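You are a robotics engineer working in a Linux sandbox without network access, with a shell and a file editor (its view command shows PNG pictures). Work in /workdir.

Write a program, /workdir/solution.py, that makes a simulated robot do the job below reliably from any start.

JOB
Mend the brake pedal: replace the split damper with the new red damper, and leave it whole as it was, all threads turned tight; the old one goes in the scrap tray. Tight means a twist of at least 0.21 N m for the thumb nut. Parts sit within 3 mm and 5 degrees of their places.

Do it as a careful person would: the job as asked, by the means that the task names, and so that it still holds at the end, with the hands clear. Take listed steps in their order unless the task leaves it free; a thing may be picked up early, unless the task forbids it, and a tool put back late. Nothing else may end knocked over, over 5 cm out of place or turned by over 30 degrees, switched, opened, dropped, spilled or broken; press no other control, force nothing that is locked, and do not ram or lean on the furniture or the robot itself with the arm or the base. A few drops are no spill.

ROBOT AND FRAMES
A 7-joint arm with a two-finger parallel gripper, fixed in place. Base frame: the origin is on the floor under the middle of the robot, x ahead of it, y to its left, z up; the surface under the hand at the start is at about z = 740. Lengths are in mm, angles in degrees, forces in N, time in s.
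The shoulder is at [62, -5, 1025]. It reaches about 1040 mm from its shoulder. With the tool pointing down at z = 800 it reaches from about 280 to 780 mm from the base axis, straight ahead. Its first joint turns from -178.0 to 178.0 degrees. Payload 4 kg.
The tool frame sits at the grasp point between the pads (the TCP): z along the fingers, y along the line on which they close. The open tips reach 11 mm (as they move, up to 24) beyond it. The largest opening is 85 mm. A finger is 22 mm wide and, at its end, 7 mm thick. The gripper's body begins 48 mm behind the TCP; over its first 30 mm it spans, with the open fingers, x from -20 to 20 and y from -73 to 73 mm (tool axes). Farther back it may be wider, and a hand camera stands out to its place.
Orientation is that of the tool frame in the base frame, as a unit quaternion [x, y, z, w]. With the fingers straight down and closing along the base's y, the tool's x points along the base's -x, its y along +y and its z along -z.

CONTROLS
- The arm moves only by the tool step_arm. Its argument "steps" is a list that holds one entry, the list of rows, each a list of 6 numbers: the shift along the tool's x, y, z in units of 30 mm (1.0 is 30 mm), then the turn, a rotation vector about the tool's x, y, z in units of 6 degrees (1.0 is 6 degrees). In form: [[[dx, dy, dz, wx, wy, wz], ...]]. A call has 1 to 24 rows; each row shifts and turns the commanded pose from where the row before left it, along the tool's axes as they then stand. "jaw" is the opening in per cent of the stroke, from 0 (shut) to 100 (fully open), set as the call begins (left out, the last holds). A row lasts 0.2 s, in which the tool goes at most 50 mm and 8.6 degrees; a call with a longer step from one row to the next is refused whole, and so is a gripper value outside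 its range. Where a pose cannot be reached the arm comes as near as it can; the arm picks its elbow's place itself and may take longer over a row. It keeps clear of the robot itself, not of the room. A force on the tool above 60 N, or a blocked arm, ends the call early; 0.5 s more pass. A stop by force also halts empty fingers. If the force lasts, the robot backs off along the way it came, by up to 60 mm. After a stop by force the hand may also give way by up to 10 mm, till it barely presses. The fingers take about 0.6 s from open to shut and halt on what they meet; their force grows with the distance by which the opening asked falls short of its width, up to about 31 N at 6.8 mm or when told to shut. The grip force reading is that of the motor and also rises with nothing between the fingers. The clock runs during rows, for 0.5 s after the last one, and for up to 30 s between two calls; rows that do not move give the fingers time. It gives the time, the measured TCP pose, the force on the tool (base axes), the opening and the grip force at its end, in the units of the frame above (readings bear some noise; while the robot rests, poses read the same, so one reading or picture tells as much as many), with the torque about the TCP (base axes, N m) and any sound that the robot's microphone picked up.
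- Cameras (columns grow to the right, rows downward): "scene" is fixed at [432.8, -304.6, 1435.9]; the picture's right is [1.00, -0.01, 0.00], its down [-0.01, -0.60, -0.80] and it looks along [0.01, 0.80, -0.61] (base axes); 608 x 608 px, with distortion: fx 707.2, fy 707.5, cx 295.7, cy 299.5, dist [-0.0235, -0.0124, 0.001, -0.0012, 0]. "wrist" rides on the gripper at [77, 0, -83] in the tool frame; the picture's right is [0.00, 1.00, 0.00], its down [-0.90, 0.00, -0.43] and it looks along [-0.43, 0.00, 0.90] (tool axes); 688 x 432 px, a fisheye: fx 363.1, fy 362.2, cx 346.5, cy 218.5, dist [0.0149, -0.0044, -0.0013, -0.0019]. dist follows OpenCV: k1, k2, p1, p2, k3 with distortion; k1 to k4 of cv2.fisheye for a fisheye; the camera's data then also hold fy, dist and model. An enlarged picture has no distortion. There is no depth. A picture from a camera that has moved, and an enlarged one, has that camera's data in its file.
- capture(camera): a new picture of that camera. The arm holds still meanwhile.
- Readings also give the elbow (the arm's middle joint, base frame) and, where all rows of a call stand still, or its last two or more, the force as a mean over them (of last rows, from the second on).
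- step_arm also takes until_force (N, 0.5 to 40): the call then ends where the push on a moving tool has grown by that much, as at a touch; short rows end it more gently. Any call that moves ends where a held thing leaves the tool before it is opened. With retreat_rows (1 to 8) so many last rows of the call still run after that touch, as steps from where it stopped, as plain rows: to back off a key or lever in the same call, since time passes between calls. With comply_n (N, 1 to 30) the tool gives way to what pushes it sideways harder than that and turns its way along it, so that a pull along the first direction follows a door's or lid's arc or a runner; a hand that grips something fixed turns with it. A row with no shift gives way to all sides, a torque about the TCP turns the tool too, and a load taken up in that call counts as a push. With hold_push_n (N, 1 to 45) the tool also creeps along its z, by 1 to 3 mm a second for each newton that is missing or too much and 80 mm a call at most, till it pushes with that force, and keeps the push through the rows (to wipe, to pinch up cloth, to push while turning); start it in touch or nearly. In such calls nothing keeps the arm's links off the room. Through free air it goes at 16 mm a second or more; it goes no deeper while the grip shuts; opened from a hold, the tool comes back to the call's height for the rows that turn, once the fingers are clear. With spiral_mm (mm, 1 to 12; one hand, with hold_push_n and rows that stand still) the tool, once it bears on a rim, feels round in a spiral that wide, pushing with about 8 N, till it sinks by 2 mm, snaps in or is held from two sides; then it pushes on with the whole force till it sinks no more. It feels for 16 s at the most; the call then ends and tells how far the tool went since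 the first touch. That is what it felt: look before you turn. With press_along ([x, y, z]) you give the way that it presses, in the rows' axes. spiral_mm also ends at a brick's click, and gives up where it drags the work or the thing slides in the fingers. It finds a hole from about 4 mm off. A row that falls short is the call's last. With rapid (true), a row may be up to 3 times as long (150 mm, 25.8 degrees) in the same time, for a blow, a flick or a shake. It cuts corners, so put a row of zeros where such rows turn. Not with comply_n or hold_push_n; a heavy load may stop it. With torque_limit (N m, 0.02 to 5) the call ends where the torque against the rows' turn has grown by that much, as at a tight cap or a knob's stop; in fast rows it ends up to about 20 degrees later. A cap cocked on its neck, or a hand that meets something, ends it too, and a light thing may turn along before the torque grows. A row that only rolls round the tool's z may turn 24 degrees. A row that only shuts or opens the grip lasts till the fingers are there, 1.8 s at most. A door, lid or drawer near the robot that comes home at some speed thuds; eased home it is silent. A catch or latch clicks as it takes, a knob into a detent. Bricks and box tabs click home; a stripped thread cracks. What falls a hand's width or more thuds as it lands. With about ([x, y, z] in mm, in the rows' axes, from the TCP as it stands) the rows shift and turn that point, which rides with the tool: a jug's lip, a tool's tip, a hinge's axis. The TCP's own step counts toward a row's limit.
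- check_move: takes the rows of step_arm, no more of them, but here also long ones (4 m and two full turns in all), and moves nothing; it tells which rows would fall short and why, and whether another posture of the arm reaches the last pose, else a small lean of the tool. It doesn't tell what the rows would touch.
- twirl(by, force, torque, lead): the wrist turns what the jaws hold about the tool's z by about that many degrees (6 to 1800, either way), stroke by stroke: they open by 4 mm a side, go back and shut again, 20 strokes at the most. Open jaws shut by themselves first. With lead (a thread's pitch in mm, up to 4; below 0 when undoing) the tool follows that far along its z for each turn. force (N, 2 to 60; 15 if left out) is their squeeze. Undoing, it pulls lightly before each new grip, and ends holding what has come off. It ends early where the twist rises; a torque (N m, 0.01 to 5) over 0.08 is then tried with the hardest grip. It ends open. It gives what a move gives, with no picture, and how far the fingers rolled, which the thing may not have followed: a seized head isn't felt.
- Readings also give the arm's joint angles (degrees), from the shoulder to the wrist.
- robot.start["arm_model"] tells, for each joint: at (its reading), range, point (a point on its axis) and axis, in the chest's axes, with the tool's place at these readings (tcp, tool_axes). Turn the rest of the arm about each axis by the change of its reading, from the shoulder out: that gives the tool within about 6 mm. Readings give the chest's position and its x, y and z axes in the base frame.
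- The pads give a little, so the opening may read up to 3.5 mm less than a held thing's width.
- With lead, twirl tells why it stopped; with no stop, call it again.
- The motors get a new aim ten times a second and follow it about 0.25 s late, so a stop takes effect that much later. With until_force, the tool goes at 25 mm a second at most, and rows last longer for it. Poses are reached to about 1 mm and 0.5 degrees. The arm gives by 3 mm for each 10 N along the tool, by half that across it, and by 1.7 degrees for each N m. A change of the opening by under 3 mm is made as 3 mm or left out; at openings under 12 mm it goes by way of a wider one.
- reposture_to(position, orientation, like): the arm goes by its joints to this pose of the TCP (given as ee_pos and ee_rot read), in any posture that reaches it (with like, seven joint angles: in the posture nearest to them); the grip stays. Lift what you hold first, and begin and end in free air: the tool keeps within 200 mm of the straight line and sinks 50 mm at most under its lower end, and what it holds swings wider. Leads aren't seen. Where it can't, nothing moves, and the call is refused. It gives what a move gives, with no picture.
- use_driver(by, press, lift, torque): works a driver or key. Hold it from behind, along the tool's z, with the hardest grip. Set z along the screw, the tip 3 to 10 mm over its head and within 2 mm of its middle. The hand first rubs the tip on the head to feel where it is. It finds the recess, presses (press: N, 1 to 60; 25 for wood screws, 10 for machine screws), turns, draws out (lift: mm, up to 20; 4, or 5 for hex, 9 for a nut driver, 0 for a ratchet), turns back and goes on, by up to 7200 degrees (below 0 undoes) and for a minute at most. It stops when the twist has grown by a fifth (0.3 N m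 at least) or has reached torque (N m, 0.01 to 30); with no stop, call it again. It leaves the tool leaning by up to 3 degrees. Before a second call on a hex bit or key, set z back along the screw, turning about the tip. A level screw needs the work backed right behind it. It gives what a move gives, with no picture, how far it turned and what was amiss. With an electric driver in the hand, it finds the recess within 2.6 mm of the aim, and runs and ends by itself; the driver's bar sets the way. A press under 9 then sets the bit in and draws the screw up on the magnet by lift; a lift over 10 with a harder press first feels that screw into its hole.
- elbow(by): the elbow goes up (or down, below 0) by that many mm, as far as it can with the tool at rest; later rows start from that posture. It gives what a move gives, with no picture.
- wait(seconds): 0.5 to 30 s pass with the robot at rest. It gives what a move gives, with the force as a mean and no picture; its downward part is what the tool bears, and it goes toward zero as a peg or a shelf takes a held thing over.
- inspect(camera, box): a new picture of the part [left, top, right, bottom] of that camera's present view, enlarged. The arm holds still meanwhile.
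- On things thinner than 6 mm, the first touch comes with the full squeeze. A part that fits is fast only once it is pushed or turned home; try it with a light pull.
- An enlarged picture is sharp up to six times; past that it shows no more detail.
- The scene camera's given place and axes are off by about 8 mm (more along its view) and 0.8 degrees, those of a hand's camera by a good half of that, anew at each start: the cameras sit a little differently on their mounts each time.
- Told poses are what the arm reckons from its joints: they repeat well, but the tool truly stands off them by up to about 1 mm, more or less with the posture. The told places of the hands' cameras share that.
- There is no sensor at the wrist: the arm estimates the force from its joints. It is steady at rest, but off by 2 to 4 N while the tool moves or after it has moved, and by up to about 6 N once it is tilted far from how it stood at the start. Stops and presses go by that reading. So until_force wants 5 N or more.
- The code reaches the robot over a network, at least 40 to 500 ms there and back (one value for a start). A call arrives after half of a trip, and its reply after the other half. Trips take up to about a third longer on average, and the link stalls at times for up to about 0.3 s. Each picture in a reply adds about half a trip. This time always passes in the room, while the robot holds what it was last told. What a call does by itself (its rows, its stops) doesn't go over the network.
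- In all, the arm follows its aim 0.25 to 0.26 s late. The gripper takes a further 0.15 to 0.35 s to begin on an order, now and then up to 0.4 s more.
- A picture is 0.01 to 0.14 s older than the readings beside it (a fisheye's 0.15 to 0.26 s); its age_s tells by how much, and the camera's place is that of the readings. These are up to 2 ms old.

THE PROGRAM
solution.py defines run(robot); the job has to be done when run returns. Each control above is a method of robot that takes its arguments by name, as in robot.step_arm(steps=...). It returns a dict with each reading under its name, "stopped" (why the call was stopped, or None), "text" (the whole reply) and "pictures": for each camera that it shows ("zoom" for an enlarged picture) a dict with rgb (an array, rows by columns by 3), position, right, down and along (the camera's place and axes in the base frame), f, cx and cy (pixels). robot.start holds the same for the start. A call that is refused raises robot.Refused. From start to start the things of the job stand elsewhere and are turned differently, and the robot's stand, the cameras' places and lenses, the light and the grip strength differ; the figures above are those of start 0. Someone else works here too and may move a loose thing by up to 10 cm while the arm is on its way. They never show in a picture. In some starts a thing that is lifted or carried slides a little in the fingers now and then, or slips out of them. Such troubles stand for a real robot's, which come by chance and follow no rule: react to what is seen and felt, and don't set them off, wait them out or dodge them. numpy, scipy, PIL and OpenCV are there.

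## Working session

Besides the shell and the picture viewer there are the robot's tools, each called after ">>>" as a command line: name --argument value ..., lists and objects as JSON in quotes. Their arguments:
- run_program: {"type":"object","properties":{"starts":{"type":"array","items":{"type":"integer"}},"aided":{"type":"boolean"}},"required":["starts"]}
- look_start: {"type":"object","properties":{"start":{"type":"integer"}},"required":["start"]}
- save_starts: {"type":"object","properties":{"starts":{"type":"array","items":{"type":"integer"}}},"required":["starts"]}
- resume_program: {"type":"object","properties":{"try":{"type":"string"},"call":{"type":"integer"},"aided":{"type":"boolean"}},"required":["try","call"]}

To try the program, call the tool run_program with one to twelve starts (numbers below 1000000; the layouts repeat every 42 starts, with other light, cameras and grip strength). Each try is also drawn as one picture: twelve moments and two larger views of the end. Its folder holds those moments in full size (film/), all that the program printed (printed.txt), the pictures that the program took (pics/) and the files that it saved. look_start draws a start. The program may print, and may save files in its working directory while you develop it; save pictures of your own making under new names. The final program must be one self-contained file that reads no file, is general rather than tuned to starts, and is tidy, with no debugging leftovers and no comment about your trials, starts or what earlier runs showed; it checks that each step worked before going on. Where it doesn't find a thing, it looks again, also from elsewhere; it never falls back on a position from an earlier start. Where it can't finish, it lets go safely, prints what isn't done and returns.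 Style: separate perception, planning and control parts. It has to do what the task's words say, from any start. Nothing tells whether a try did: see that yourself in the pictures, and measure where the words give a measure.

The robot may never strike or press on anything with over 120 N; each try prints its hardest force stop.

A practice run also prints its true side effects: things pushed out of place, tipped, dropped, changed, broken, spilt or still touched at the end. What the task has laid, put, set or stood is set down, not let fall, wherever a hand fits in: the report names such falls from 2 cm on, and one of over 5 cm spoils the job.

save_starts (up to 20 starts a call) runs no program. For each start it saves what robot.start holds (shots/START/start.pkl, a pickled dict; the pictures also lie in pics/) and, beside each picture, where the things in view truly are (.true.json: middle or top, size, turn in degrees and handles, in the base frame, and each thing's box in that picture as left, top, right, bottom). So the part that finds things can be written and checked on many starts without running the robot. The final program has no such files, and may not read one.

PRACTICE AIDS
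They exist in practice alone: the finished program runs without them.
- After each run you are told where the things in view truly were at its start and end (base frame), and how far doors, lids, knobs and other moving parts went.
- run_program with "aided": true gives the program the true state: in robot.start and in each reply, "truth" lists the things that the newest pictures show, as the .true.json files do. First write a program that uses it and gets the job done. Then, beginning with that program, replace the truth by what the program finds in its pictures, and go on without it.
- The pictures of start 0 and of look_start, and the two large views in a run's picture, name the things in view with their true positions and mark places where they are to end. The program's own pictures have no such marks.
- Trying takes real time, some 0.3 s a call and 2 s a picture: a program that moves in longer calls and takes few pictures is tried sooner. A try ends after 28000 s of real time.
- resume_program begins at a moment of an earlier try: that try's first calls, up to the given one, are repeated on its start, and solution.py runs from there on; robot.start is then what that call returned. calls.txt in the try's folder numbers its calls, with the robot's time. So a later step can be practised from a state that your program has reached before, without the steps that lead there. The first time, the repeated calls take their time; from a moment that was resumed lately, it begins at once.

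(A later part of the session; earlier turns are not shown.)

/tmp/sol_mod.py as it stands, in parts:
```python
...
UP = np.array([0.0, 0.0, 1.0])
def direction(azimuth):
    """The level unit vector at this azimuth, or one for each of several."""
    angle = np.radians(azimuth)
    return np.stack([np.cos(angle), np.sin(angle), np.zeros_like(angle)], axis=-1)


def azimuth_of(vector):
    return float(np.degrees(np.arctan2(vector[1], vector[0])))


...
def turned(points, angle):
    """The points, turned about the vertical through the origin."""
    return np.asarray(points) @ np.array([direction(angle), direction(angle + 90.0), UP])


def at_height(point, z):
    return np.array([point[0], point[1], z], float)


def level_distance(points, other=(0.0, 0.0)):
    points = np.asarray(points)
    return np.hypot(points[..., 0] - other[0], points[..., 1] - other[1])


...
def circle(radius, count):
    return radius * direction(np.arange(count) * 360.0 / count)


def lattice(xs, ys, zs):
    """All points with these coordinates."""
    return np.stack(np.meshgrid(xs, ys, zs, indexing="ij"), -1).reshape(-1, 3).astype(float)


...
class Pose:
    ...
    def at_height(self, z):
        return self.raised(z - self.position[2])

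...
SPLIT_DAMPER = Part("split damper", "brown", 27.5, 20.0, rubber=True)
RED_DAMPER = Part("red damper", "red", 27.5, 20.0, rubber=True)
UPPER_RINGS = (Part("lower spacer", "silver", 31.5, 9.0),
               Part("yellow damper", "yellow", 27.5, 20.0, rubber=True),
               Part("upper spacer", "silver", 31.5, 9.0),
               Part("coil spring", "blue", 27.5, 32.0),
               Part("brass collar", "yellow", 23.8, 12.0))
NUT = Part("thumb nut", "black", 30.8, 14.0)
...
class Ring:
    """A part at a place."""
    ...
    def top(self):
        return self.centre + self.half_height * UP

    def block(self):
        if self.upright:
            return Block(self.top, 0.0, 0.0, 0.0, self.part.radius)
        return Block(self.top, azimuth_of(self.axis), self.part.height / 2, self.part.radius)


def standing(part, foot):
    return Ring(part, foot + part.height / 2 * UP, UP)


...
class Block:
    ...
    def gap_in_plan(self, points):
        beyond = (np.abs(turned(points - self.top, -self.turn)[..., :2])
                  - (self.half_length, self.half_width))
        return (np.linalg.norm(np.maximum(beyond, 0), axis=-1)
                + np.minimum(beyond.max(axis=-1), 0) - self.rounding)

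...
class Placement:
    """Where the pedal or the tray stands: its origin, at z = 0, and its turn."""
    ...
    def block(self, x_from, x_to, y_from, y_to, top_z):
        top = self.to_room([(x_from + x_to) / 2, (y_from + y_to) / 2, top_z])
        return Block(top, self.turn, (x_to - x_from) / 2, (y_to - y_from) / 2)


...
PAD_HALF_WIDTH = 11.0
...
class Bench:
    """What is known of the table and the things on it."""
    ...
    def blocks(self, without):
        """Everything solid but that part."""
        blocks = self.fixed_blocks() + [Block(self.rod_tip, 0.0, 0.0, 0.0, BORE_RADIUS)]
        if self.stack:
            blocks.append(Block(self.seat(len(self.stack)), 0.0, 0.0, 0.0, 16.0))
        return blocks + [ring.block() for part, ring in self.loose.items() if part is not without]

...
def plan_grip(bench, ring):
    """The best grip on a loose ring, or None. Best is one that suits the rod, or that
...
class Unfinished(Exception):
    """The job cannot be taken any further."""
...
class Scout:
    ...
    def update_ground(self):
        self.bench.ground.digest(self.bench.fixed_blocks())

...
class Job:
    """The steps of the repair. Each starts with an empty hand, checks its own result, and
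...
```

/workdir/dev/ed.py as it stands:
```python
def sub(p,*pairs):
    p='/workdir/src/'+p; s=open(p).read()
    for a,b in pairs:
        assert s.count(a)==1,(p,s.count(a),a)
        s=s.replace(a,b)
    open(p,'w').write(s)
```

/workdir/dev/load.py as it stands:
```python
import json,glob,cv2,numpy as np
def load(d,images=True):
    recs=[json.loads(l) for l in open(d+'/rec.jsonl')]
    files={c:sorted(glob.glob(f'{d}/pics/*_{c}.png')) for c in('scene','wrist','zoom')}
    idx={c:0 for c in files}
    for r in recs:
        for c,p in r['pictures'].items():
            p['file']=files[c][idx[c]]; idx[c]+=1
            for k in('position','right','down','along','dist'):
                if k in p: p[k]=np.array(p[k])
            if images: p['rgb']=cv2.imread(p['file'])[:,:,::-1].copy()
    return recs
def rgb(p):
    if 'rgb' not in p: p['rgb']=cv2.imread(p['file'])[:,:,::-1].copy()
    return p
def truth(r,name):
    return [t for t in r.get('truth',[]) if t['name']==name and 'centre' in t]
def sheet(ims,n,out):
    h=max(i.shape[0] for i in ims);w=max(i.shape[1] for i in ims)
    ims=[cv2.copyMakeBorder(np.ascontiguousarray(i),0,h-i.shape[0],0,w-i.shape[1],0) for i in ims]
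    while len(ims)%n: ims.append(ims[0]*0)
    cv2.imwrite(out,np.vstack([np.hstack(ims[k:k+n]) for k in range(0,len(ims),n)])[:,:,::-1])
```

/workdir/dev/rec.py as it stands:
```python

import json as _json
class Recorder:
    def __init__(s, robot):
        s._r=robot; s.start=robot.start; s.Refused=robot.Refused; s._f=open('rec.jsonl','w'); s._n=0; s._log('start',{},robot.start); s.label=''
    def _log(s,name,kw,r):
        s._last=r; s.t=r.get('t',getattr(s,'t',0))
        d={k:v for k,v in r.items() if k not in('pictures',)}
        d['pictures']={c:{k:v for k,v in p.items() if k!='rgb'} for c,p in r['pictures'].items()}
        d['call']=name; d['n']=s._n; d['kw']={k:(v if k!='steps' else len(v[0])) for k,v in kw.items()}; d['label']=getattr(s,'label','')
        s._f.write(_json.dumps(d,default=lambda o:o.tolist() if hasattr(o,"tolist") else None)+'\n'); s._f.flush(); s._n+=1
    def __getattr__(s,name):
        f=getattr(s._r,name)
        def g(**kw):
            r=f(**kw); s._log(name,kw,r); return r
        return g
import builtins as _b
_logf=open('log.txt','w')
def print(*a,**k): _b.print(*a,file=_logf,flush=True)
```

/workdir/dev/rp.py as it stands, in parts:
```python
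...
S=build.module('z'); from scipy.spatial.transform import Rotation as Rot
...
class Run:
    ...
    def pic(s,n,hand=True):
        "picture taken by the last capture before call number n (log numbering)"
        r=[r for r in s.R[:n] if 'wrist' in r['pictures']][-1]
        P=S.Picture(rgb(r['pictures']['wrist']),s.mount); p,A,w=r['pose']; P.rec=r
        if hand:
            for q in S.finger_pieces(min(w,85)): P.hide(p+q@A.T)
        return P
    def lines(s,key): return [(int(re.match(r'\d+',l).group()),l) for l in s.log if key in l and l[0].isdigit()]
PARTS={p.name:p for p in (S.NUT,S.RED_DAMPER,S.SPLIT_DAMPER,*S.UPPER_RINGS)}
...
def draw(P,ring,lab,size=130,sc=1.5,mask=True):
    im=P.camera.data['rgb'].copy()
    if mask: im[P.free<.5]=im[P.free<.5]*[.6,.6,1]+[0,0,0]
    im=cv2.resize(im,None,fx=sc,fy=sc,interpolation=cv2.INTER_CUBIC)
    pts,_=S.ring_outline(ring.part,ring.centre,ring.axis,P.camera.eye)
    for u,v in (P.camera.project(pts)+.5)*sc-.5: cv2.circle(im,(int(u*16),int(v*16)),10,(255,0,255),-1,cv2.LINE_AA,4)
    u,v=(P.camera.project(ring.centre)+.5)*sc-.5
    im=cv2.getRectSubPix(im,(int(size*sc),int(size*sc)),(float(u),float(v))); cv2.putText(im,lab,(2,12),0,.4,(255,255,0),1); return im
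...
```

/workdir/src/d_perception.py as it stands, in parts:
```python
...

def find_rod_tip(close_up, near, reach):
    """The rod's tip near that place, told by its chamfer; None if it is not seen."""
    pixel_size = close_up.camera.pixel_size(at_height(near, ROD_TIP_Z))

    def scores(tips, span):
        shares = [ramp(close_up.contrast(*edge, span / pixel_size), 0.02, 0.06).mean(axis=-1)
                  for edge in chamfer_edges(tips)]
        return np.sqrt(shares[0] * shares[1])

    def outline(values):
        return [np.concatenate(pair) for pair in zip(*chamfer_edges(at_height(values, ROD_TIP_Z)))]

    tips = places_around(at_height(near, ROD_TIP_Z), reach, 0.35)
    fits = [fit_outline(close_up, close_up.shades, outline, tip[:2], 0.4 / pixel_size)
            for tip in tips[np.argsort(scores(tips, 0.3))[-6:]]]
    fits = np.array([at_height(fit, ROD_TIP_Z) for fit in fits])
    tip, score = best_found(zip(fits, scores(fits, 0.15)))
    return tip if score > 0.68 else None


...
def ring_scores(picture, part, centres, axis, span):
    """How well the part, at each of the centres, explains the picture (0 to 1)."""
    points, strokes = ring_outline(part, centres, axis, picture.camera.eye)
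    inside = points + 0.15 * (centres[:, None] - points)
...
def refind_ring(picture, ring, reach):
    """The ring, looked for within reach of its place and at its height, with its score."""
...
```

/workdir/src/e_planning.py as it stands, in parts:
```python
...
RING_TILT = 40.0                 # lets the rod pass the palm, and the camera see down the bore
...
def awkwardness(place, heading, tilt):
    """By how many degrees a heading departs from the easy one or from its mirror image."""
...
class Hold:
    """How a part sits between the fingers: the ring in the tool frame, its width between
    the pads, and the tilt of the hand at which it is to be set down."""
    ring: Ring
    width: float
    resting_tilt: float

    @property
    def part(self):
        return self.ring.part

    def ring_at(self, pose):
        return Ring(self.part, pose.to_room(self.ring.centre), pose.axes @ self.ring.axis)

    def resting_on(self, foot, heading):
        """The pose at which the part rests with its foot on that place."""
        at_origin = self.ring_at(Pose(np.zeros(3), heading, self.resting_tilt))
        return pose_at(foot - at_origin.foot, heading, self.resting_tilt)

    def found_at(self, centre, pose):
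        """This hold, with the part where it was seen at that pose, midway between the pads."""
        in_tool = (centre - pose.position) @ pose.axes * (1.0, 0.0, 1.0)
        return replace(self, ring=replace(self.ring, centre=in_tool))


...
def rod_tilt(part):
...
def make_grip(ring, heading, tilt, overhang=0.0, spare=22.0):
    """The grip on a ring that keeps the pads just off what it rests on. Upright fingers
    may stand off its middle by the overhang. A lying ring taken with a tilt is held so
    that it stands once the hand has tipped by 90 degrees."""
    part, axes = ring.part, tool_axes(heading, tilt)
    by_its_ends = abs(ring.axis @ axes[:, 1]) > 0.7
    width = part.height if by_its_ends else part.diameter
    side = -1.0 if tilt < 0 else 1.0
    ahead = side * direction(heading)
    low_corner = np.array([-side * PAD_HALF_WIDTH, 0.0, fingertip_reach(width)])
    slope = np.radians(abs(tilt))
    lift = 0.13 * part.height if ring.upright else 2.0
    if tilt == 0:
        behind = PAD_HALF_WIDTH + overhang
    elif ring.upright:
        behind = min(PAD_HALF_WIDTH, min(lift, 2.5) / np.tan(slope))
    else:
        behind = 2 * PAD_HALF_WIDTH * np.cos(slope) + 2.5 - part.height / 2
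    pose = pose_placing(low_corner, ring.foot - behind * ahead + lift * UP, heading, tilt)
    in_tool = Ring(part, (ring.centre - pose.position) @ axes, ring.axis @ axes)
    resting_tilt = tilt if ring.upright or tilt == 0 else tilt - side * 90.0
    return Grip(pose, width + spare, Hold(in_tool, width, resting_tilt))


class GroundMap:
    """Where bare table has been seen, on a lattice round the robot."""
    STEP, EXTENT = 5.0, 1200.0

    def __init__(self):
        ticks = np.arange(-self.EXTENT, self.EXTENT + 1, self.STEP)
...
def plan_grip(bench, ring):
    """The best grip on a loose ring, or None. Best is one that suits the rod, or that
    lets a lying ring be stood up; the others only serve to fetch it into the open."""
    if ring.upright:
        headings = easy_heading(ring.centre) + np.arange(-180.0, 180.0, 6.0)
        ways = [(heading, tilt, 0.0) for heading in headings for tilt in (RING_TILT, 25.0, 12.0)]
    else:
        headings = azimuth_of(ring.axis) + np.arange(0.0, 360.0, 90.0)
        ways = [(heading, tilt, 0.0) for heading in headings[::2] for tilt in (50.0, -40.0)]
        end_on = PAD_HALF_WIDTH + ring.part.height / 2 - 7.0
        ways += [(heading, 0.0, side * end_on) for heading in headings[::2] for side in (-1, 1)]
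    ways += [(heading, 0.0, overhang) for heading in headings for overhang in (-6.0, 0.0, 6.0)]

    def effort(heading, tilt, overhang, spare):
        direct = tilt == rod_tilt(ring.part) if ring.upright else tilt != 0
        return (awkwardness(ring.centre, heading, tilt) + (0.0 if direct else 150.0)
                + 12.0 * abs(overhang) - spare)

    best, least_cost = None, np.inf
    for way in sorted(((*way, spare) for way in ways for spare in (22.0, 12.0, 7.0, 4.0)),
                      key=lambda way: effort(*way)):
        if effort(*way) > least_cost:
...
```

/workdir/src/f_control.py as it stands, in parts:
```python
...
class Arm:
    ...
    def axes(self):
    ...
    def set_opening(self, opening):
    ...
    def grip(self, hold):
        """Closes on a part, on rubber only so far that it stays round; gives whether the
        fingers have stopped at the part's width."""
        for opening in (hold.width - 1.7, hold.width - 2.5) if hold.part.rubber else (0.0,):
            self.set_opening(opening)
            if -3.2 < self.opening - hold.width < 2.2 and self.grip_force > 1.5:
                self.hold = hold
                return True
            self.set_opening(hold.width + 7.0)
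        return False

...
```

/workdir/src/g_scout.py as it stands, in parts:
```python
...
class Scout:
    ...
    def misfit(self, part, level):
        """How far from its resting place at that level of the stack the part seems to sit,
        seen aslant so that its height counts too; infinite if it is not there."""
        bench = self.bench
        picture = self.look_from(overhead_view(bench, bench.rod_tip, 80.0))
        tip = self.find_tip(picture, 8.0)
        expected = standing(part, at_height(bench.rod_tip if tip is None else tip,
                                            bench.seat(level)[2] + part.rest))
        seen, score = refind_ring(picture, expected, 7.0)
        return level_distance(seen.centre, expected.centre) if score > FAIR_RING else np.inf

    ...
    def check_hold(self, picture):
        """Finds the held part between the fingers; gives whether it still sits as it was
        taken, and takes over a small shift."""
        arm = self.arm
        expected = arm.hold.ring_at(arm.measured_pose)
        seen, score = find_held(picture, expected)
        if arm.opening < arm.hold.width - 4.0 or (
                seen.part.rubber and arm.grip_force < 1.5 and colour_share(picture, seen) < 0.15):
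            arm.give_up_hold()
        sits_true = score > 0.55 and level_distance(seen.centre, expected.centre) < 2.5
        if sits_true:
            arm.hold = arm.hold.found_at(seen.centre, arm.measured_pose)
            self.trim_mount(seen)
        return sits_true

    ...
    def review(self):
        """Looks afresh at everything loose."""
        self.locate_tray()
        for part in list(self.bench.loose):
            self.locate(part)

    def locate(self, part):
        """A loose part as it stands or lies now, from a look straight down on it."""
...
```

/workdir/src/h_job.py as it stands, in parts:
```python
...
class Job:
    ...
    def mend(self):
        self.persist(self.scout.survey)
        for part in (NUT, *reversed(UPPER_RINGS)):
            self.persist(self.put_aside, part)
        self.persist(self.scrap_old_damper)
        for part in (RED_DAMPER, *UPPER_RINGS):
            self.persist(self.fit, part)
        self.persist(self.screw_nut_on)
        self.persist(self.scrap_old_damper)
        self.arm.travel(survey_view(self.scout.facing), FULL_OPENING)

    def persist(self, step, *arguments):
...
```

```bash
cd /workdir && cat dev/t_mc.py; nproc; grep -h "misfit" runs/041_*/log.txt | awk '{print $3,$4,$(NF)}' | sort | awk '{k=$1" "$2; n[k]++; v[k]=v[k]" "$3} END{for(k in n) print k":"v[k]}'
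```

```text
from rp import *
from sol_mod import *
import collections
rng=np.random.default_rng(0)
b=S.Bench(); b.pedal=S.Placement(np.array([394.,111,0]),-60.); b.tray=S.Placement(np.array([440.,-95,0]),50.); b.stack=[S.RED_DAMPER]
b.loose={S.NUT:S.standing(S.NUT,np.array([520.,90,740]))}
res=collections.defaultdict(lambda:[0,0,0]); t=time.time(); worst=0; bad=[]
while sum(v[0] for v in res.values())<int(sys.argv[1]):
    part=list(PARTS.values())[rng.choice([0,1,3,4,6,7])]
    if part is S.NUT: part=S.UPPER_RINGS[0]
    c=np.array([rng.uniform(250,600),rng.uniform(-220,380),0]); up=rng.random()<.5
    ax=S.UP if up else S.direction(rng.uniform(0,180))
    z=740.
    where='table'
    if b.pedal.block(*S.PEDAL_PLATE).gap_in_plan(c)<0: z=749.; where='plate'
    if b.tray.block(*S.TRAY_BODY).gap_in_plan(c)<0: z=744.; where='tray'
    r=S.Ring(part,c+(z+(part.height/2 if up else part.radius))*S.UP,ax)
    pts=r.centre+(S.circle(part.radius,24) if up else S.turned(S.lattice(np.linspace(-part.height/2,part.height/2,5),np.linspace(-part.radius,part.radius,7),0),S.azimuth_of(ax)))
    g=min(bl.gap_in_plan(pts).min() for bl in b.blocks(part) if bl.top[2]>z+2)
    if not 0<g<12: continue
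    t0=time.time(); G=S.plan_grip(b,r); worst=max(worst,time.time()-t0)
    k=(where,'up' if up else 'lying'); res[k][0]+=1; res[k][1]+=G is None
    if G is None: bad.append((where,part.name,np.round(c[:2]).tolist(),None if up else int(S.azimuth_of(ax)),round(g,1)))
print({k:v[:2] for k,v in res.items()},worst,time.time()-t)
for x in bad[:int(sys.argv[2])]: print(x)
b=S.Bench(); b.pedal=S.Placement(np.array([394.,111,0]),-60.); b.tray=S.Placement(np.array([439.6,-64.8,0]),50.); b.stack=[]
r=S.Ring(S.RED_DAMPER,np.array([524,-27.9,753.75]),S.direction(93.)); G=S.plan_grip(b,r); print(G and (G.pose,G.opening,b.clearance(G.pose,G.opening,r)))
2
thumb nut,: 0.07 0.14 0.19 0.28 0.32 0.39 0.58 0.61 0.66 0.83 0.97 1.03
coil spring,: 0.04 0.72 1.11 1.13 1.24 1.27 1.39 1.40 1.54 2.06 2.12 2.20
brass collar,: 0.40 0.53 0.58 0.60 0.69 0.75 0.79 0.90 0.92 0.92 1.09 1.29
red damper,: 0.38 0.42 0.54 0.75 0.75 1.06 1.11 1.12 1.17 1.34 1.39 1.67
lower spacer,: 1.11 1.22 1.99 2.04 2.06 2.09 2.40 2.44 2.46 2.46 2.78 2.98
upper spacer,: 1.12 1.15 1.45 1.52 1.62 1.84 2.22 2.31 2.32 2.40 2.62 3.35
yellow damper,: 0.46 0.49 0.72 1.02 1.28 1.33 1.37 1.44 1.50 1.65 1.69 1.70 2.04 2.15
split damper,: 1.92
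```

```bash
cd /workdir && cat > dev/t_misfit.py <<'EOF'
from rp import *
ims=[]
for d in sorted(glob.glob('runs/041_*'))[:6]:
    R=Run(d)
    for k,(n,l) in enumerate(R.lines('misfit')):
        if 'spacer' not in l: continue
        part=PARTS[l.split('misfit ')[1].split(',')[0]]; level=int(l.split(',')[1].split('->')[0])
        i=R.log.index(l); tl=[x for x in R.log[:i] if 'find_rod_tip' in x][-1]; tip=eval(tl.split('->')[1])
        if tip is None: continue
        z=S.SEAT_Z+sum(p.height for p in [S.RED_DAMPER,*S.UPPER_RINGS][:level])
        P=R.pic(n); e=S.standing(part,S.at_height(tip,z)); seen,sc=S.refind_ring(P,e,7.0); near,sn=S.refind_ring(P,e,1.5)
        s0=S.ring_scores(P,part,e.centre[None],S.UP,1.2)[0]
        print(d[-6:],part.name,(seen.centre-e.centre).round(1),'%.2f'%sc,(near.centre-e.centre).round(1),'%.2f %.2f'%(sn,s0))
        ims+= [draw(P,e,'exp',70,3,False),draw(P,seen,'seen',70,3,False)]
ims=ims[:18]
cv2.imwrite('/tmp/m1.png',np.vstack([np.hstack(ims[k:k+6]) for k in range(0,18,6)])[...,::-1])
EOF
python dev/t_misfit.py
```

```text
153602 lower spacer [1.5 2.5 0. ] 0.75 [1.5 2.4 0. ] 0.75 0.53
153602 upper spacer [0.9 1.3 0. ] 0.77 [0.9 1.3 0. ] 0.77 0.73
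202357 lower spacer [-0.9  2.3  0. ] 0.71 [-0.9  2.3  0. ] 0.71 0.54
202357 upper spacer [-0.9  0.7  0. ] 0.80 [-0.9  0.7  0. ] 0.80 0.72
282317 lower spacer [-1.2  1.6  0. ] 0.75 [-1.3  1.7  0. ] 0.75 0.63
282317 upper spacer [-1.2  1.8  0. ] 0.74 [-1.1  1.5  0. ] 0.75 0.71
292763 lower spacer [-1.1  0.8  0. ] 0.76 [-1.1  0.8  0. ] 0.76 0.70
292763 upper spacer [-1.8  1.7  0. ] 0.81 [-1.8  1.7  0. ] 0.81 0.75
309790 lower spacer [-1.7  1.2  0. ] 0.71 [-1.7  1.2  0. ] 0.71 0.61
309790 upper spacer [-2.   0.6  0. ] 0.78 [-2.   0.6  0. ] 0.78 0.69
397191 lower spacer [-1.9  1.6  0. ] 0.75 [-1.8  1.6  0. ] 0.75 0.61
397191 upper spacer [-1.3  1.1  0. ] 0.77 [-1.5  1.4  0. ] 0.76 0.73
```

View /tmp/m1.png

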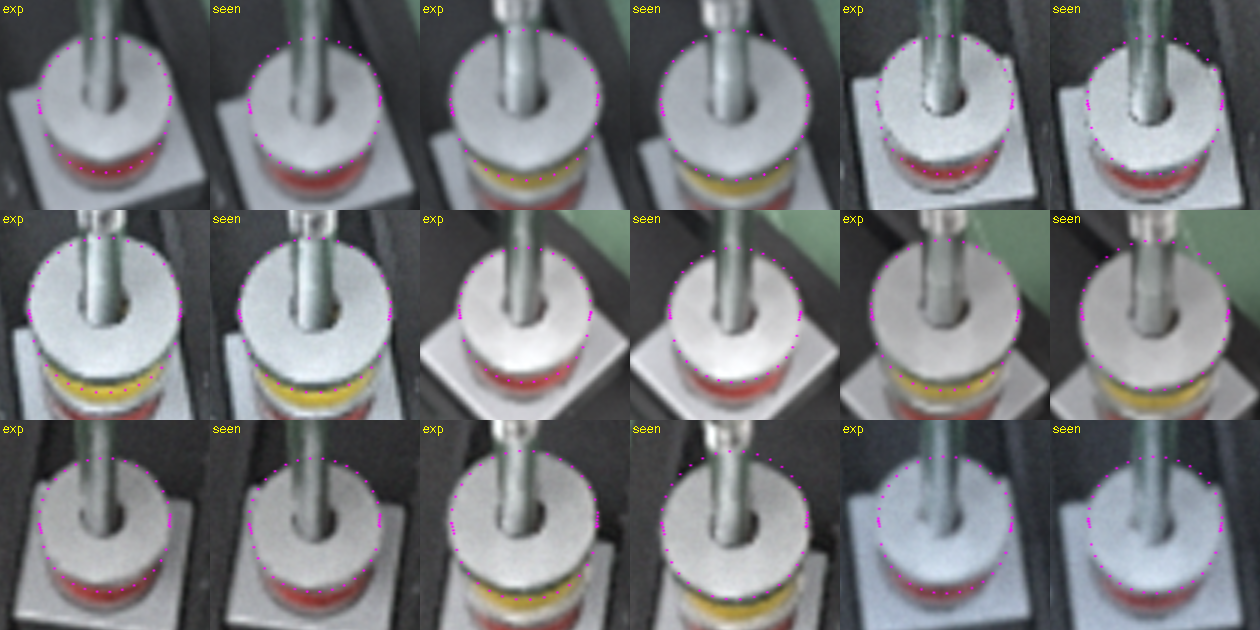

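```bash
cd /workdir && cat > dev/t_misfit.py <<'EOF'
from rp import *
from dataclasses import replace
out=[];off=[]
for d in sorted(glob.glob('runs/041_*')+glob.glob('runs/031_*')):
    R=Run(d)
    for k,(n,l) in enumerate(R.lines('misfit')):
        if 'spacer' not in l: continue
        part=PARTS[l.split('misfit ')[1].split(',')[0]]; level=int(l.split(',')[1].split('->')[0])
        i=R.log.index(l); tl=[x for x in R.log[:i] if 'find_rod_tip' in x][-1]; tip=eval(tl.split('->')[1])
        if tip is None: continue
        z=S.SEAT_Z+sum(p.height for p in [S.RED_DAMPER,*S.UPPER_RINGS][:level])
        P=R.pic(n); e=S.standing(part,S.at_height(tip,z)); e=S.Ring(replace(part,height=0.5),e.top,S.UP); seen,sc=S.refind_ring(P,e,7.0)
        out.append('%.1f/%.2f%s'%(S.level_distance(seen.centre,e.centre),sc,'(was inf)' if 'inf' in l else ''))
        # the picture before it was put on: must not be taken for a spacer
        pv=[(m,x) for m,x in R.lines('misfit') if m<n and 'damper' in x]
        if pv:
            P=R.pic(pv[-1][0]); seen,sc=S.refind_ring(P,e,7.0); seen0,sc0=S.refind_ring(P,S.standing(part,S.at_height(tip,z)),7.0)
            off.append('%.1f/%.2f|%.2f'%(S.level_distance(seen.centre,e.centre),sc,sc0))
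print(' '.join(out)); print('absent:',' '.join(off))
EOF
python dev/t_misfit.py
```

```text
0.9/0.75 0.6/0.76 0.8/0.73 1.2/0.84 1.0/0.73 1.4/0.82 1.0/0.74 0.6/0.82 1.1/0.73 1.3/0.85 1.1/0.76 0.2/0.78 1.0/0.73 1.3/0.81 0.7/0.78 0.4/0.84 1.3/0.79 1.1/0.78 0.7/0.77 0.2/0.84 1.2/0.76 0.9/0.81 1.5/0.77 0.4/0.83 1.2/0.72 0.9/0.85 0.6/0.77 0.3/0.77 0.4/0.75 0.7/0.82 0.8/0.71 1.1/0.80 1.2/0.74 0.9/0.82 1.2/0.78 1.7/0.84 1.4/0.74 0.5/0.78 1.3/0.76 1.2/0.84 1.4/0.77 1.2/0.83 0.8/0.77 0.9/0.82 0.9/0.71 0.1/0.82
absent: 7.3/0.22|0.25 6.1/0.04|0.04 3.8/0.20|0.26 5.9/0.14|0.19 3.9/0.23|0.28 6.4/0.17|0.19 3.8/0.20|0.30 6.1/0.13|0.14 3.4/0.20|0.22 5.7/0.05|0.16 6.7/0.22|0.26 6.2/0.04|0.14 4.1/0.21|0.23 6.0/0.16|0.21 4.1/0.21|0.25 6.0/0.04|0.13 8.2/0.25|0.28 6.6/0.05|0.09 4.6/0.23|0.31 6.5/0.00|0.14 4.1/0.16|0.23 5.8/0.03|0.08 4.3/0.20|0.21 5.5/0.06|0.18 4.4/0.22|0.24 7.6/0.21|0.23 4.6/0.17|0.27 6.8/0.03|0.10 5.3/0.21|0.24 6.4/0.13|0.08 3.5/0.21|0.23 7.7/0.17|0.20 3.6/0.20|0.29 6.5/0.05|0.13 8.4/0.29|0.31 6.2/0.09|0.18 7.5/0.25|0.29 4.9/0.03|0.15 4.0/0.19|0.24 5.4/0.04|0.04 4.0/0.23|0.32 6.7/0.16|0.24 4.0/0.20|0.24 5.5/0.03|0.13 4.7/0.20|0.23 4.9/0.08|0.11
```

```bash
cd /workdir && cat dev/build.py | head -30; timeout 500 python dev/t_mc.py 150 60
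```

```text
import glob,sys,types
def source(upto='z'):
    return ''.join(open(f).read() for f in sorted(glob.glob('/workdir/src/*.py')) if f.split('/')[-1][0]<=upto)
def module(upto='z'):
    open('/tmp/sol_mod.py','w').write(source(upto)); sys.path.insert(0,'/tmp')
    import importlib; return importlib.import_module('sol_mod')
if __name__=='__main__':
    s=source().rstrip('\n')+'\n'
    for extra in sys.argv[1:]: s+='\n'+open(extra).read()
    open('/workdir/solution.py','w').write(s); print(len(s.splitlines()),'lines')
{('tray', 'lying'): [14, 3], ('table', 'lying'): [50, 13], ('tray', 'up'): [11, 0], ('plate', 'lying'): [12, 2], ('table', 'up'): [56, 7], ('plate', 'up'): [7, 3]} 5.319954872131348 151.56276440620422
('tray', 'brass collar', [453.0, -41.0], 35, np.float64(0.3))
('table', 'lower spacer', [318.0, 127.0], 173, np.float64(0.7))
('table', 'red damper', [303.0, 134.0], 24, np.float64(11.9))
('table', 'brass collar', [318.0, 347.0], None, np.float64(8.2))
('table', 'coil spring', [321.0, 343.0], None, np.float64(6.7))
('plate', 'yellow damper', [330.0, 197.0], 35, np.float64(0.6))
('table', 'lower spacer', [279.0, 175.0], 67, np.float64(10.4))
('table', 'lower spacer', [276.0, 190.0], 115, np.float64(2.8))
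('table', 'coil spring', [341.0, 75.0], 125, np.float64(4.2))
('table', 'yellow damper', [322.0, 336.0], None, np.float64(4.4))
('table', 'lower spacer', [286.0, 378.0], 83, np.float64(6.3))
('table', 'lower spacer', [313.0, 352.0], None, np.float64(2.8))
('table', 'brass collar', [270.0, 194.0], 118, np.float64(9.6))
('tray', 'lower spacer', [438.0, -147.0], 121, np.float64(1.4))
('table', 'lower spacer', [305.0, 160.0], 18, np.float64(1.1))
('plate', 'lower spacer', [330.0, 206.0], 81, np.float64(1.4))
('table', 'yellow damper', [319.0, 347.0], None, np.float64(7.6))
('table', 'red damper', [312.0, 134.0], None, np.float64(2.1))
('table', 'coil spring', [336.0, -105.0], 68, np.float64(7.3))
('plate', 'yellow damper', [367.0, 143.0], None, np.float64(2.6))
('plate', 'yellow damper', [350.0, 190.0], None, np.float64(8.7))
('table', 'lower spacer', [302.0, 369.0], 115, np.float64(1.7))
('table', 'red damper', [267.0, 207.0], None, np.float64(3.9))
('table', 'red damper', [322.0, 95.0], 52, np.float64(11.6))
('tray', 'coil spring', [435.0, -143.0], 118, np.float64(0.4))
('table', 'coil spring', [267.0, 207.0], 112, np.float64(1.7))
('plate', 'brass collar', [277.0, 233.0], None, np.float64(0.6))
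('table', 'lower spacer', [352.0, -97.0], 139, np.float64(5.9))
(Pose(position=array([523.27, -13.92, 765.63]), swing=np.float64(94.52373867704307), tilt=0.0), 31.5, np.float64(1.7417185258448686))
```

```bash
cd /workdir && python - <<'EOF'
import sys; sys.path.insert(0,'dev')
from ed import sub
sub('e_planning.py',
('''    @property
    def part(self):
        return self.ring.part

    def ring_at(self, pose):''','''    @property
    def part(self):
        return self.ring.part

    @property
    def askew(self):
        """Whether the pads meet the rims of a lying ring, which may then turn between them."""
        return 0.05 < abs(self.ring.axis[1]) < 0.99

    @property
    def least_width(self):
        return min(self.part.height, self.part.diameter) if self.askew else self.width

    def ring_at(self, pose):'''),
('''    by_its_ends = abs(ring.axis @ axes[:, 1]) > 0.7
    width = part.height if by_its_ends else part.diameter
''','''    endwise = min(abs(ring.axis @ axes[:, 1]), 1.0)
    width = endwise * part.height + np.sqrt(1.0 - endwise ** 2) * part.diameter
'''),
('''        headings = azimuth_of(ring.axis) + np.arange(0.0, 360.0, 90.0)
        ways = [(heading, tilt, 0.0) for heading in headings[::2] for tilt in (50.0, -40.0)]
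        end_on = PAD_HALF_WIDTH + ring.part.height / 2 - 7.0
        ways += [(heading, 0.0, side * end_on) for heading in headings[::2] for side in (-1, 1)]
''','''        headings = azimuth_of(ring.axis) + np.arange(0.0, 360.0, 10.0)
        ways = [(heading, tilt, 0.0) for heading in headings[::18] for tilt in (50.0, -40.0)]
        end_on = PAD_HALF_WIDTH + ring.part.height / 2 - 7.0
        ways += [(heading, 0.0, side * end_on) for heading in headings[::18] for side in (-1, 1)]
'''),
('''        direct = tilt == rod_tilt(ring.part) if ring.upright else tilt != 0
        return (awkwardness(ring.centre, heading, tilt) + (0.0 if direct else 150.0)
                + 12.0 * abs(overhang) - spare)
''','''        direct = tilt == rod_tilt(ring.part) if ring.upright else tilt != 0
        askew = 0.05 < abs(ring.axis @ direction(heading)) < 0.99
        return (awkwardness(ring.centre, heading, tilt) + (0.0 if direct else 150.0)
                + (250.0 if askew else 0.0) + 12.0 * abs(overhang) - spare)
'''))
sub('f_control.py',
('''        for opening in (hold.width - 1.7, hold.width - 2.5) if hold.part.rubber else (0.0,):
            self.set_opening(opening)
            if -3.2 < self.opening - hold.width < 2.2 and self.grip_force > 1.5:
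''','''        gently = hold.part.rubber and not hold.askew
        for opening in (hold.width - 1.7, hold.width - 2.5) if gently else (0.0,):
            self.set_opening(opening)
            if hold.least_width - 3.2 < self.opening < hold.width + 2.2 and self.grip_force > 1.5:
'''))
sub('g_scout.py',
('''        if arm.opening < arm.hold.width - 4.0 or (''','''        if arm.opening < arm.hold.least_width - 4.0 or ('''),
('''        seen, score = refind_ring(picture, expected, 7.0)
        return level_distance''','''        if part.colour == "silver":      # only its face counts, as its flank is a mirror
            expected = Ring(replace(part, height=0.5), expected.top, UP)
        seen, score = refind_ring(picture, expected, 7.0)
        return level_distance'''))
EOF
timeout 570 python dev/t_mc.py 150 60
```

```text
{('tray', 'lying'): [14, 0], ('table', 'lying'): [50, 12], ('tray', 'up'): [11, 0], ('plate', 'lying'): [12, 1], ('table', 'up'): [56, 7], ('plate', 'up'): [7, 3]} 5.566840410232544 168.07084679603577
('table', 'lower spacer', [318.0, 127.0], 173, np.float64(0.7))
('table', 'red damper', [303.0, 134.0], 24, np.float64(11.9))
('table', 'brass collar', [318.0, 347.0], None, np.float64(8.2))
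('table', 'coil spring', [321.0, 343.0], None, np.float64(6.7))
('table', 'lower spacer', [279.0, 175.0], 67, np.float64(10.4))
('table', 'lower spacer', [276.0, 190.0], 115, np.float64(2.8))
('table', 'coil spring', [341.0, 75.0], 125, np.float64(4.2))
('table', 'yellow damper', [322.0, 336.0], None, np.float64(4.4))
('table', 'lower spacer', [286.0, 378.0], 83, np.float64(6.3))
('table', 'lower spacer', [313.0, 352.0], None, np.float64(2.8))
('table', 'brass collar', [270.0, 194.0], 118, np.float64(9.6))
('table', 'lower spacer', [305.0, 160.0], 18, np.float64(1.1))
('plate', 'lower spacer', [330.0, 206.0], 81, np.float64(1.4))
('table', 'yellow damper', [319.0, 347.0], None, np.float64(7.6))
('table', 'red damper', [312.0, 134.0], None, np.float64(2.1))
('table', 'coil spring', [336.0, -105.0], 68, np.float64(7.3))
('plate', 'yellow damper', [367.0, 143.0], None, np.float64(2.6))
('plate', 'yellow damper', [350.0, 190.0], None, np.float64(8.7))
('table', 'lower spacer', [302.0, 369.0], 115, np.float64(1.7))
('table', 'red damper', [267.0, 207.0], None, np.float64(3.9))
('table', 'red damper', [322.0, 95.0], 52, np.float64(11.6))
('table', 'coil spring', [267.0, 207.0], 112, np.float64(1.7))
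('plate', 'brass collar', [277.0, 233.0], None, np.float64(0.6))
(Pose(position=array([524.  , -27.9 , 765.13]), swing=np.float64(46.047794286256476), tilt=0.0), np.float64(54.99754812875939), np.float64(9.951564080252062))
```

```bash
cd /workdir && cat > dev/t_mc2.py <<'EOF'
from rp import *
import collections
seed=int(sys.argv[2]); rng=np.random.default_rng(seed)
L=[((233,539),-3,(495,297),-45),((423,536),-3,(506,274),-50),((317,611),-9,(479,216),104),((240,636),16,(297,328),-160),((315,512),-32,(269,277),-38),((314,581),-51,(262,414),44),((476,532),-26,(321,281),12),((397,447),-34,(566,368),-45),((174,592),-28,(315,220),-180)]
res=collections.defaultdict(lambda:[0,0]); t=time.time(); bad=[]
while sum(v[0] for v in res.values())<int(sys.argv[1]):
    k=rng.integers(len(L)); rod,ra,tr,ta=L[k]
    b=S.Bench(); b.pedal=S.Placement(S.at_height(rod,0),ra); b.tray=S.Placement(S.at_height(tr,0),ta); b.stack=[S.RED_DAMPER]
    part=list(PARTS.values())[rng.choice([1,2,3,4,6,7])]
    c=(b.pedal if rng.random()<.7 else b.tray).origin+np.array([rng.normal()*90,rng.normal()*90,0]); up=rng.random()<(.9 if 'spacer' in part.name else .5)
    ax=S.UP if up else S.direction(rng.uniform(0,180)); z=740.; where='table'
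    if b.pedal.block(*S.PEDAL_PLATE).gap_in_plan(c)<0: z=749.; where='plate'
    if b.tray.block(*S.TRAY_BODY).gap_in_plan(c)<0: z=744.; where='tray'
    r=S.Ring(part,c+(z+(part.height/2 if up else part.radius))*S.UP,ax)
    pts=r.centre+(S.circle(part.radius,24) if up else S.turned(S.lattice(np.linspace(-part.height/2,part.height/2,5),np.linspace(-part.radius,part.radius,7),0),S.azimuth_of(ax)))
    g=min(bl.gap_in_plan(pts).min() for bl in b.blocks(part) if bl.top[2]>z+2)
    if not 0<g<3: continue
    G=S.plan_grip(b,r)
    kk=(where,'up' if up else 'lying'); res[kk][0]+=1; res[kk][1]+=G is None
    if G is None: bad.append((k,where,part.name,'r%d'%np.hypot(*c[:2]),'ped',np.round(S.turned(c-b.pedal.origin,-ra)[:2]).tolist(),None if up else int(S.azimuth_of(ax)-ra)%180,'tray',np.round(S.turned(c-b.tray.origin,-ta)[:2]).tolist()))
print(dict(res),time.time()-t)
for x in bad: print(*x)
EOF
(timeout 570 python dev/t_mc2.py 130 1 > /tmp/a.txt &  timeout 570 python dev/t_mc2.py 130 2 > /tmp/b.txt; wait); cat /tmp/a.txt /tmp/b.txt
```

```text
{('table', 'lying'): [37, 6], ('tray', 'lying'): [8, 0], ('plate', 'up'): [27, 11], ('tray', 'up'): [13, 0], ('table', 'up'): [24, 0], ('plate', 'lying'): [21, 7]} 192.84167981147766
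4 table red damper r309 ped [26.0, -292.0] 142 tray [-52.0, -75.0]
8 plate lower spacer r649 ped [-116.0, -1.0] None tray [244.0, -426.0]
3 plate coil spring r635 ped [-165.0, 42.0] None tray [110.0, -363.0]
6 plate yellow damper r759 ped [16.0, 43.0] None tray [242.0, 237.0]
6 plate red damper r730 ped [-149.0, 43.0] None tray [113.0, 338.0]
2 table red damper r727 ped [-75.0, 61.0] 9 tray [508.0, 107.0]
3 plate red damper r621 ped [-118.0, 5.0] None tray [65.0, -323.0]
5 plate yellow damper r708 ped [-115.0, -4.0] 77 tray [159.0, 199.0]
2 plate brass collar r725 ped [-6.0, 41.0] None tray [463.0, 51.0]
1 plate split damper r625 ped [-117.0, 3.0] None tray [-335.0, 21.0]
6 plate yellow damper r706 ped [-63.0, 8.0] None tray [158.0, 258.0]
7 plate split damper r598 ped [-116.0, 5.0] 16 tray [-290.0, -81.0]
3 table coil spring r738 ped [13.0, 63.0] 8 tray [-69.0, -371.0]
8 plate coil spring r704 ped [-151.0, 44.0] None tray [253.0, -481.0]
3 plate yellow damper r658 ped [-34.0, -2.0] 17 tray [-18.0, -309.0]
8 plate brass collar r701 ped [-146.0, 43.0] 46 tray [249.0, -479.0]
0 plate red damper r569 ped [-41.0, -5.0] 53 tray [-383.0, -45.0]
1 plate red damper r664 ped [-33.0, 1.0] None tray [-277.0, 81.0]
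6 table red damper r790 ped [75.0, 57.0] 96 tray [298.0, 212.0]
8 table brass collar r305 ped [251.0, -326.0] 33 tray [72.0, 34.0]
7 plate split damper r599 ped [-96.0, 7.0] 67 tray [-270.0, -75.0]
1 plate red damper r619 ped [-109.0, -8.0] 72 tray [-323.0, 20.0]
2 plate yellow damper r653 ped [-110.0, -8.0] None tray [458.0, 166.0]
6 table split damper r759 ped [-56.0, 60.0] 116 tray [197.0, 295.0]
{('plate', 'lying'): [24, 6], ('table', 'up'): [37, 2], ('plate', 'up'): [29, 9], ('table', 'lying'): [28, 4], ('tray', 'up'): [4, 0], ('tray', 'lying'): [8, 0]} 206.4984745979309
6 plate yellow damper r702 ped [-29.0, -4.0] 0 tray [178.0, 228.0]
0 plate brass collar r603 ped [33.0, 5.0] None tray [-335.0, 11.0]
2 plate split damper r695 ped [-179.0, 42.0] 83 tray [531.0, 210.0]
1 plate yellow damper r613 ped [-118.0, -9.0] None tray [-328.0, 12.0]
8 plate red damper r653 ped [-119.0, 2.0] 6 tray [246.0, -430.0]
6 plate brass collar r707 ped [-30.0, 2.0] None tray [181.0, 233.0]
2 table coil spring r726 ped [-98.0, 64.0] 85 tray [519.0, 127.0]
0 plate lower spacer r602 ped [34.0, 3.0] None tray [-333.0, 11.0]
5 plate coil spring r674 ped [-50.0, -7.0] 11 tray [151.0, 135.0]
6 plate lower spacer r711 ped [-38.0, 7.0] None tray [178.0, 242.0]
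6 table brass collar r766 ped [-12.0, 57.0] 122 tray [229.0, 266.0]
3 plate brass collar r721 ped [15.0, 41.0] None tray [-70.0, -349.0]
3 plate split damper r656 ped [-33.0, -6.0] 19 tray [-19.0, -306.0]
6 table yellow damper r748 ped [-148.0, 60.0] None tray [125.0, 352.0]
2 plate yellow damper r682 ped [-32.0, 4.0] None tray [439.0, 89.0]
5 table split damper r763 ped [-116.0, 59.0] None tray [222.0, 195.0]
2 plate split damper r724 ped [-18.0, 43.0] None tray [469.0, 61.0]
4 table yellow damper r317 ped [89.0, -296.0] 160 tray [11.0, -71.0]
2 plate coil spring r662 ped [-114.0, 1.0] 4 tray [468.0, 166.0]
7 table split damper r751 ped [234.0, 90.0] 70 tray [37.0, 70.0]
7 plate brass collar r584 ped [-119.0, -9.0] None tray [-291.0, -95.0]
```

```bash
cd /workdir && python - <<'EOF'
import sys; sys.path.insert(0,'dev')
from ed import sub
sub('e_planning.py',
('''    may stand off its middle by the overhang. A lying ring taken with a tilt is held so
    that it stands once the hand has tipped by 90 degrees."""''','''    may stand off its middle by the overhang. A lying ring taken with a steep tilt is held
    so that it stands once the hand has tipped by 90 degrees."""'''),
('''    if tilt == 0:
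        behind = PAD_HALF_WIDTH + overhang
    elif ring.upright:
        behind = min(PAD_HALF_WIDTH, min(lift, 2.5) / np.tan(slope))
    else:
        behind = 2 * PAD_HALF_WIDTH * np.cos(slope) + 2.5 - part.height / 2
''','''    resting_tilt = tilt
    if ring.upright and tilt != 0:
        behind = min(PAD_HALF_WIDTH, min(lift, 2.5) / np.tan(slope))
    elif abs(tilt) < RING_TILT:
        behind = PAD_HALF_WIDTH - part.radius * np.tan(slope) + overhang
    else:
        behind = 2 * PAD_HALF_WIDTH * np.cos(slope) + 2.5 - part.height / 2
        resting_tilt = tilt - side * 90.0
'''),
('''    resting_tilt = tilt if ring.upright or tilt == 0 else tilt - side * 90.0
''',''),
('''        ways = [(heading, tilt, 0.0) for heading in headings for tilt in (RING_TILT, 25.0, 12.0)]
''','''        ways = [(heading, RING_TILT, 0.0) for heading in headings]
'''),
('''    ways += [(heading, 0.0, overhang) for heading in headings for overhang in (-6.0, 0.0, 6.0)]
''','''    ways += [(heading, 0.0, overhang) for heading in headings for overhang in (-6.0, 0.0, 6.0)]
    ways += [(heading, tilt, 0.0) for heading in headings for tilt in (25.0, 12.0, -15.0)]
'''),
('''        direct = tilt == rod_tilt(ring.part) if ring.upright else tilt != 0
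''','''        direct = tilt == rod_tilt(ring.part) if ring.upright else abs(tilt) >= RING_TILT
'''))
EOF
(timeout 570 python dev/t_mc2.py 130 1 > /tmp/a.txt &  timeout 570 python dev/t_mc2.py 130 2 > /tmp/b.txt; wait); cat /tmp/a.txt /tmp/b.txt
```

```text
{('table', 'lying'): [37, 1], ('tray', 'lying'): [8, 0], ('plate', 'up'): [27, 11], ('tray', 'up'): [13, 0], ('table', 'up'): [24, 0], ('plate', 'lying'): [21, 7]} 225.19625735282898
8 plate lower spacer r649 ped [-116.0, -1.0] None tray [244.0, -426.0]
3 plate coil spring r635 ped [-165.0, 42.0] None tray [110.0, -363.0]
6 plate yellow damper r759 ped [16.0, 43.0] None tray [242.0, 237.0]
6 plate red damper r730 ped [-149.0, 43.0] None tray [113.0, 338.0]
3 plate red damper r621 ped [-118.0, 5.0] None tray [65.0, -323.0]
5 plate yellow damper r708 ped [-115.0, -4.0] 77 tray [159.0, 199.0]
2 plate brass collar r725 ped [-6.0, 41.0] None tray [463.0, 51.0]
1 plate split damper r625 ped [-117.0, 3.0] None tray [-335.0, 21.0]
6 plate yellow damper r706 ped [-63.0, 8.0] None tray [158.0, 258.0]
7 plate split damper r598 ped [-116.0, 5.0] 16 tray [-290.0, -81.0]
8 plate coil spring r704 ped [-151.0, 44.0] None tray [253.0, -481.0]
3 plate yellow damper r658 ped [-34.0, -2.0] 17 tray [-18.0, -309.0]
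8 plate brass collar r701 ped [-146.0, 43.0] 46 tray [249.0, -479.0]
0 plate red damper r569 ped [-41.0, -5.0] 53 tray [-383.0, -45.0]
1 plate red damper r664 ped [-33.0, 1.0] None tray [-277.0, 81.0]
8 table brass collar r305 ped [251.0, -326.0] 33 tray [72.0, 34.0]
7 plate split damper r599 ped [-96.0, 7.0] 67 tray [-270.0, -75.0]
1 plate red damper r619 ped [-109.0, -8.0] 72 tray [-323.0, 20.0]
2 plate yellow damper r653 ped [-110.0, -8.0] None tray [458.0, 166.0]
{('plate', 'lying'): [24, 6], ('table', 'up'): [37, 2], ('plate', 'up'): [29, 9], ('table', 'lying'): [28, 0], ('tray', 'up'): [4, 0], ('tray', 'lying'): [8, 0]} 229.21312141418457
6 plate yellow damper r702 ped [-29.0, -4.0] 0 tray [178.0, 228.0]
0 plate brass collar r603 ped [33.0, 5.0] None tray [-335.0, 11.0]
2 plate split damper r695 ped [-179.0, 42.0] 83 tray [531.0, 210.0]
1 plate yellow damper r613 ped [-118.0, -9.0] None tray [-328.0, 12.0]
8 plate red damper r653 ped [-119.0, 2.0] 6 tray [246.0, -430.0]
6 plate brass collar r707 ped [-30.0, 2.0] None tray [181.0, 233.0]
0 plate lower spacer r602 ped [34.0, 3.0] None tray [-333.0, 11.0]
5 plate coil spring r674 ped [-50.0, -7.0] 11 tray [151.0, 135.0]
6 plate lower spacer r711 ped [-38.0, 7.0] None tray [178.0, 242.0]
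3 plate brass collar r721 ped [15.0, 41.0] None tray [-70.0, -349.0]
3 plate split damper r656 ped [-33.0, -6.0] 19 tray [-19.0, -306.0]
6 table yellow damper r748 ped [-148.0, 60.0] None tray [125.0, 352.0]
2 plate yellow damper r682 ped [-32.0, 4.0] None tray [439.0, 89.0]
5 table split damper r763 ped [-116.0, 59.0] None tray [222.0, 195.0]
2 plate split damper r724 ped [-18.0, 43.0] None tray [469.0, 61.0]
2 plate coil spring r662 ped [-114.0, 1.0] 4 tray [468.0, 166.0]
7 plate brass collar r584 ped [-119.0, -9.0] None tray [-291.0, -95.0]
```

```bash
cd /workdir && python - <<'EOF'
import sys; sys.path.insert(0,'dev')
from ed import sub
sub('h_job.py',
('''        self.persist(self.scrap_old_damper)
        for part in (RED_DAMPER, *UPPER_RINGS):
            self.persist(self.fit, part)
''','''        with suppress(Unfinished):      # once it is off the rod, it can wait until the end
            self.persist(self.scrap_old_damper)
        if SPLIT_DAMPER in self.bench.stack:
            raise Unfinished("the split damper has not come off the rod")
        for part in (RED_DAMPER, *UPPER_RINGS):
            self.persist(self.fit, part)
'''))
sub('g_scout.py',
('''        for part in list(self.bench.loose):
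            self.locate(part)
''','''        for part in list(self.bench.loose):
            with suppress(Unfinished):
                self.locate(part)
'''))
EOF
cat dev/nut.py | head -40; head -30 dev/x_stuck2.py; cat runs/042_start190505/pics/000_scene.json | head -c 600
```

```text
# ---- development only: nut turned over before it is screwed on again
def _mend(self):
    self.persist(self.scout.survey)
    self.persist(self.put_aside,NUT)
    def flip():
        self.pick_up_standing(NUT); self.turn_over(); print('FLIPPED')
    self.persist(flip)
    self.persist(self.screw_nut_on)
Job.mend=_mend
def run(robot):
    b=Bench(); arm=Arm(robot,b)
    def show(tag):
        t=robot.capture(camera='wrist'); r=arm.reading
        T={t['name']:t for t in t.get('truth',[]) if 'centre' in t}
        p,d=T['brake pedal'],T['red damper']
        rel=turned(np.array(d['centre'])-p['centre'],-p['yaw'])
        print(tag,r['gripper_width'],r['grasp_force'],np.round(r['ft_force']),(r['stopped'] or '')[:30],'ped',p['centre'],p['tilt'],p['yaw'],'rel',np.round(rel),d['tilt']); return Placement(np.array(p['centre'])*[1,1,0]+108*direction(p['yaw']),p['yaw']),rel[0]-108
    class Raw:
        def __init__(s,p,A): s.position,s.axes=p,A
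    def go(p,A,n=6,**o):
        p0,A0=arm.aim_position,arm.aim_axes; rv=Rotation.from_matrix(A0.T@A).as_rotvec(); keep=arm.pose
        rows=[arm._row_to(Raw(p0+(p-p0)*k/n,A0@Rotation.from_rotvec(rv*k/n).as_matrix())) for k in range(1,n+1)]
        arm.pose=keep; return arm._step(rows,**o)
    ped=Placement(np.array([209.,396,0]),-60)
    arm.move(arm.pose.at_height(950))
    def plan(ped,x,th=18.0):
        u,v=direction(th),direction(th+90); a=np.array([x-13.3,-29.0,748.0]); w=(60-a[0])/u[0]
        A=tool_axes(ped.turn+90+th,0)@Rotation.from_rotvec([11,0,0],degrees=True).as_matrix()
        return ped.to_room(a+w/2*u-11*v)-fingertip_reach(w)*A[:,2],A,w
    P,A,w=plan(ped,37.5)
    arm.move(pose_at(at_height(P+turned([25,-15,0],-60),950),40,0),48)
    go(P+40*UP+turned([8,-5,0],-60),A,12); go(P+30*UP,A,3); show('above')
    print(go(P,A,15,until_force=7)); show('down')
    arm.set_opening(0); show('shut'); arm._step([STILL_ROW]*14); arm.set_opening(48); ped,x=show('open')
    go(P+60*UP+turned([8,-5,0],-60),A,6); arm._aim_at_measured(); arm.move(arm.pose.at_height(950))
    ring=standing(RED_DAMPER,ped.to_room([x,-25.5,749]))
    g=make_grip(ring,ped.turn+180,40.0)
    arm.move(g.pose.at_height(950),42); arm.move(g.pose.raised(25)); print(arm.feel_to(g.pose.position[2],7,BRISK)); arm.set_opening(0); show('grip')
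    P,A=arm.aim_position,arm.aim_axes; c=ped.to_room([31,-26,759])
{"position": [-306.0, 481.1, 1573.3], "right": [-0.1955, -0.9807, 0.0], "down": [-0.7631, 0.1521, -0.6281], "along": [0.616, -0.1228, -0.7781], "f": 638.9, "cx": 295.7, "cy": 299.5, "fy": 639.1, "dist": [-0.0235, -0.0124, 0.001, -0.0012, 0], "model": "radial", "age_s": 0.101}
```

```bash
cd /workdir && cat > dev/x_skew.py <<'EOF'
# ---- development only: resume 042_start190505 at call 258
_init=Job.__init__
def _init2(self,robot):
    robot.start=dict(robot.start); robot.start['pictures']={'scene':{"position": [-306.0, 481.1, 1573.3],"along": [0.616, -0.1228, -0.7781]}}
    _init(self,robot)
Job.__init__=_init2
def _mend(self):
    b=self.bench; b.stack=[]
    self.persist(self.scout.survey)
    for p,xy in zip((*UPPER_RINGS,NUT),((422,462),(241,446),(316,432),(211,522),(362,491),(287,506))): b.loose[p]=standing(p,at_height(xy,740))
    b.loose[SPLIT_DAMPER]=standing(SPLIT_DAMPER,np.array([444,289,740.]))
    self.scout.update_ground()
    self.persist(self.scrap_old_damper)
    for part in (RED_DAMPER,*UPPER_RINGS[:1]): self.persist(self.fit,part)
Job.mend=_mend
EOF
python dev/build.py dev/rec.py dev/wrap.py dev/x_skew.py
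```

```text
2041 lines
```

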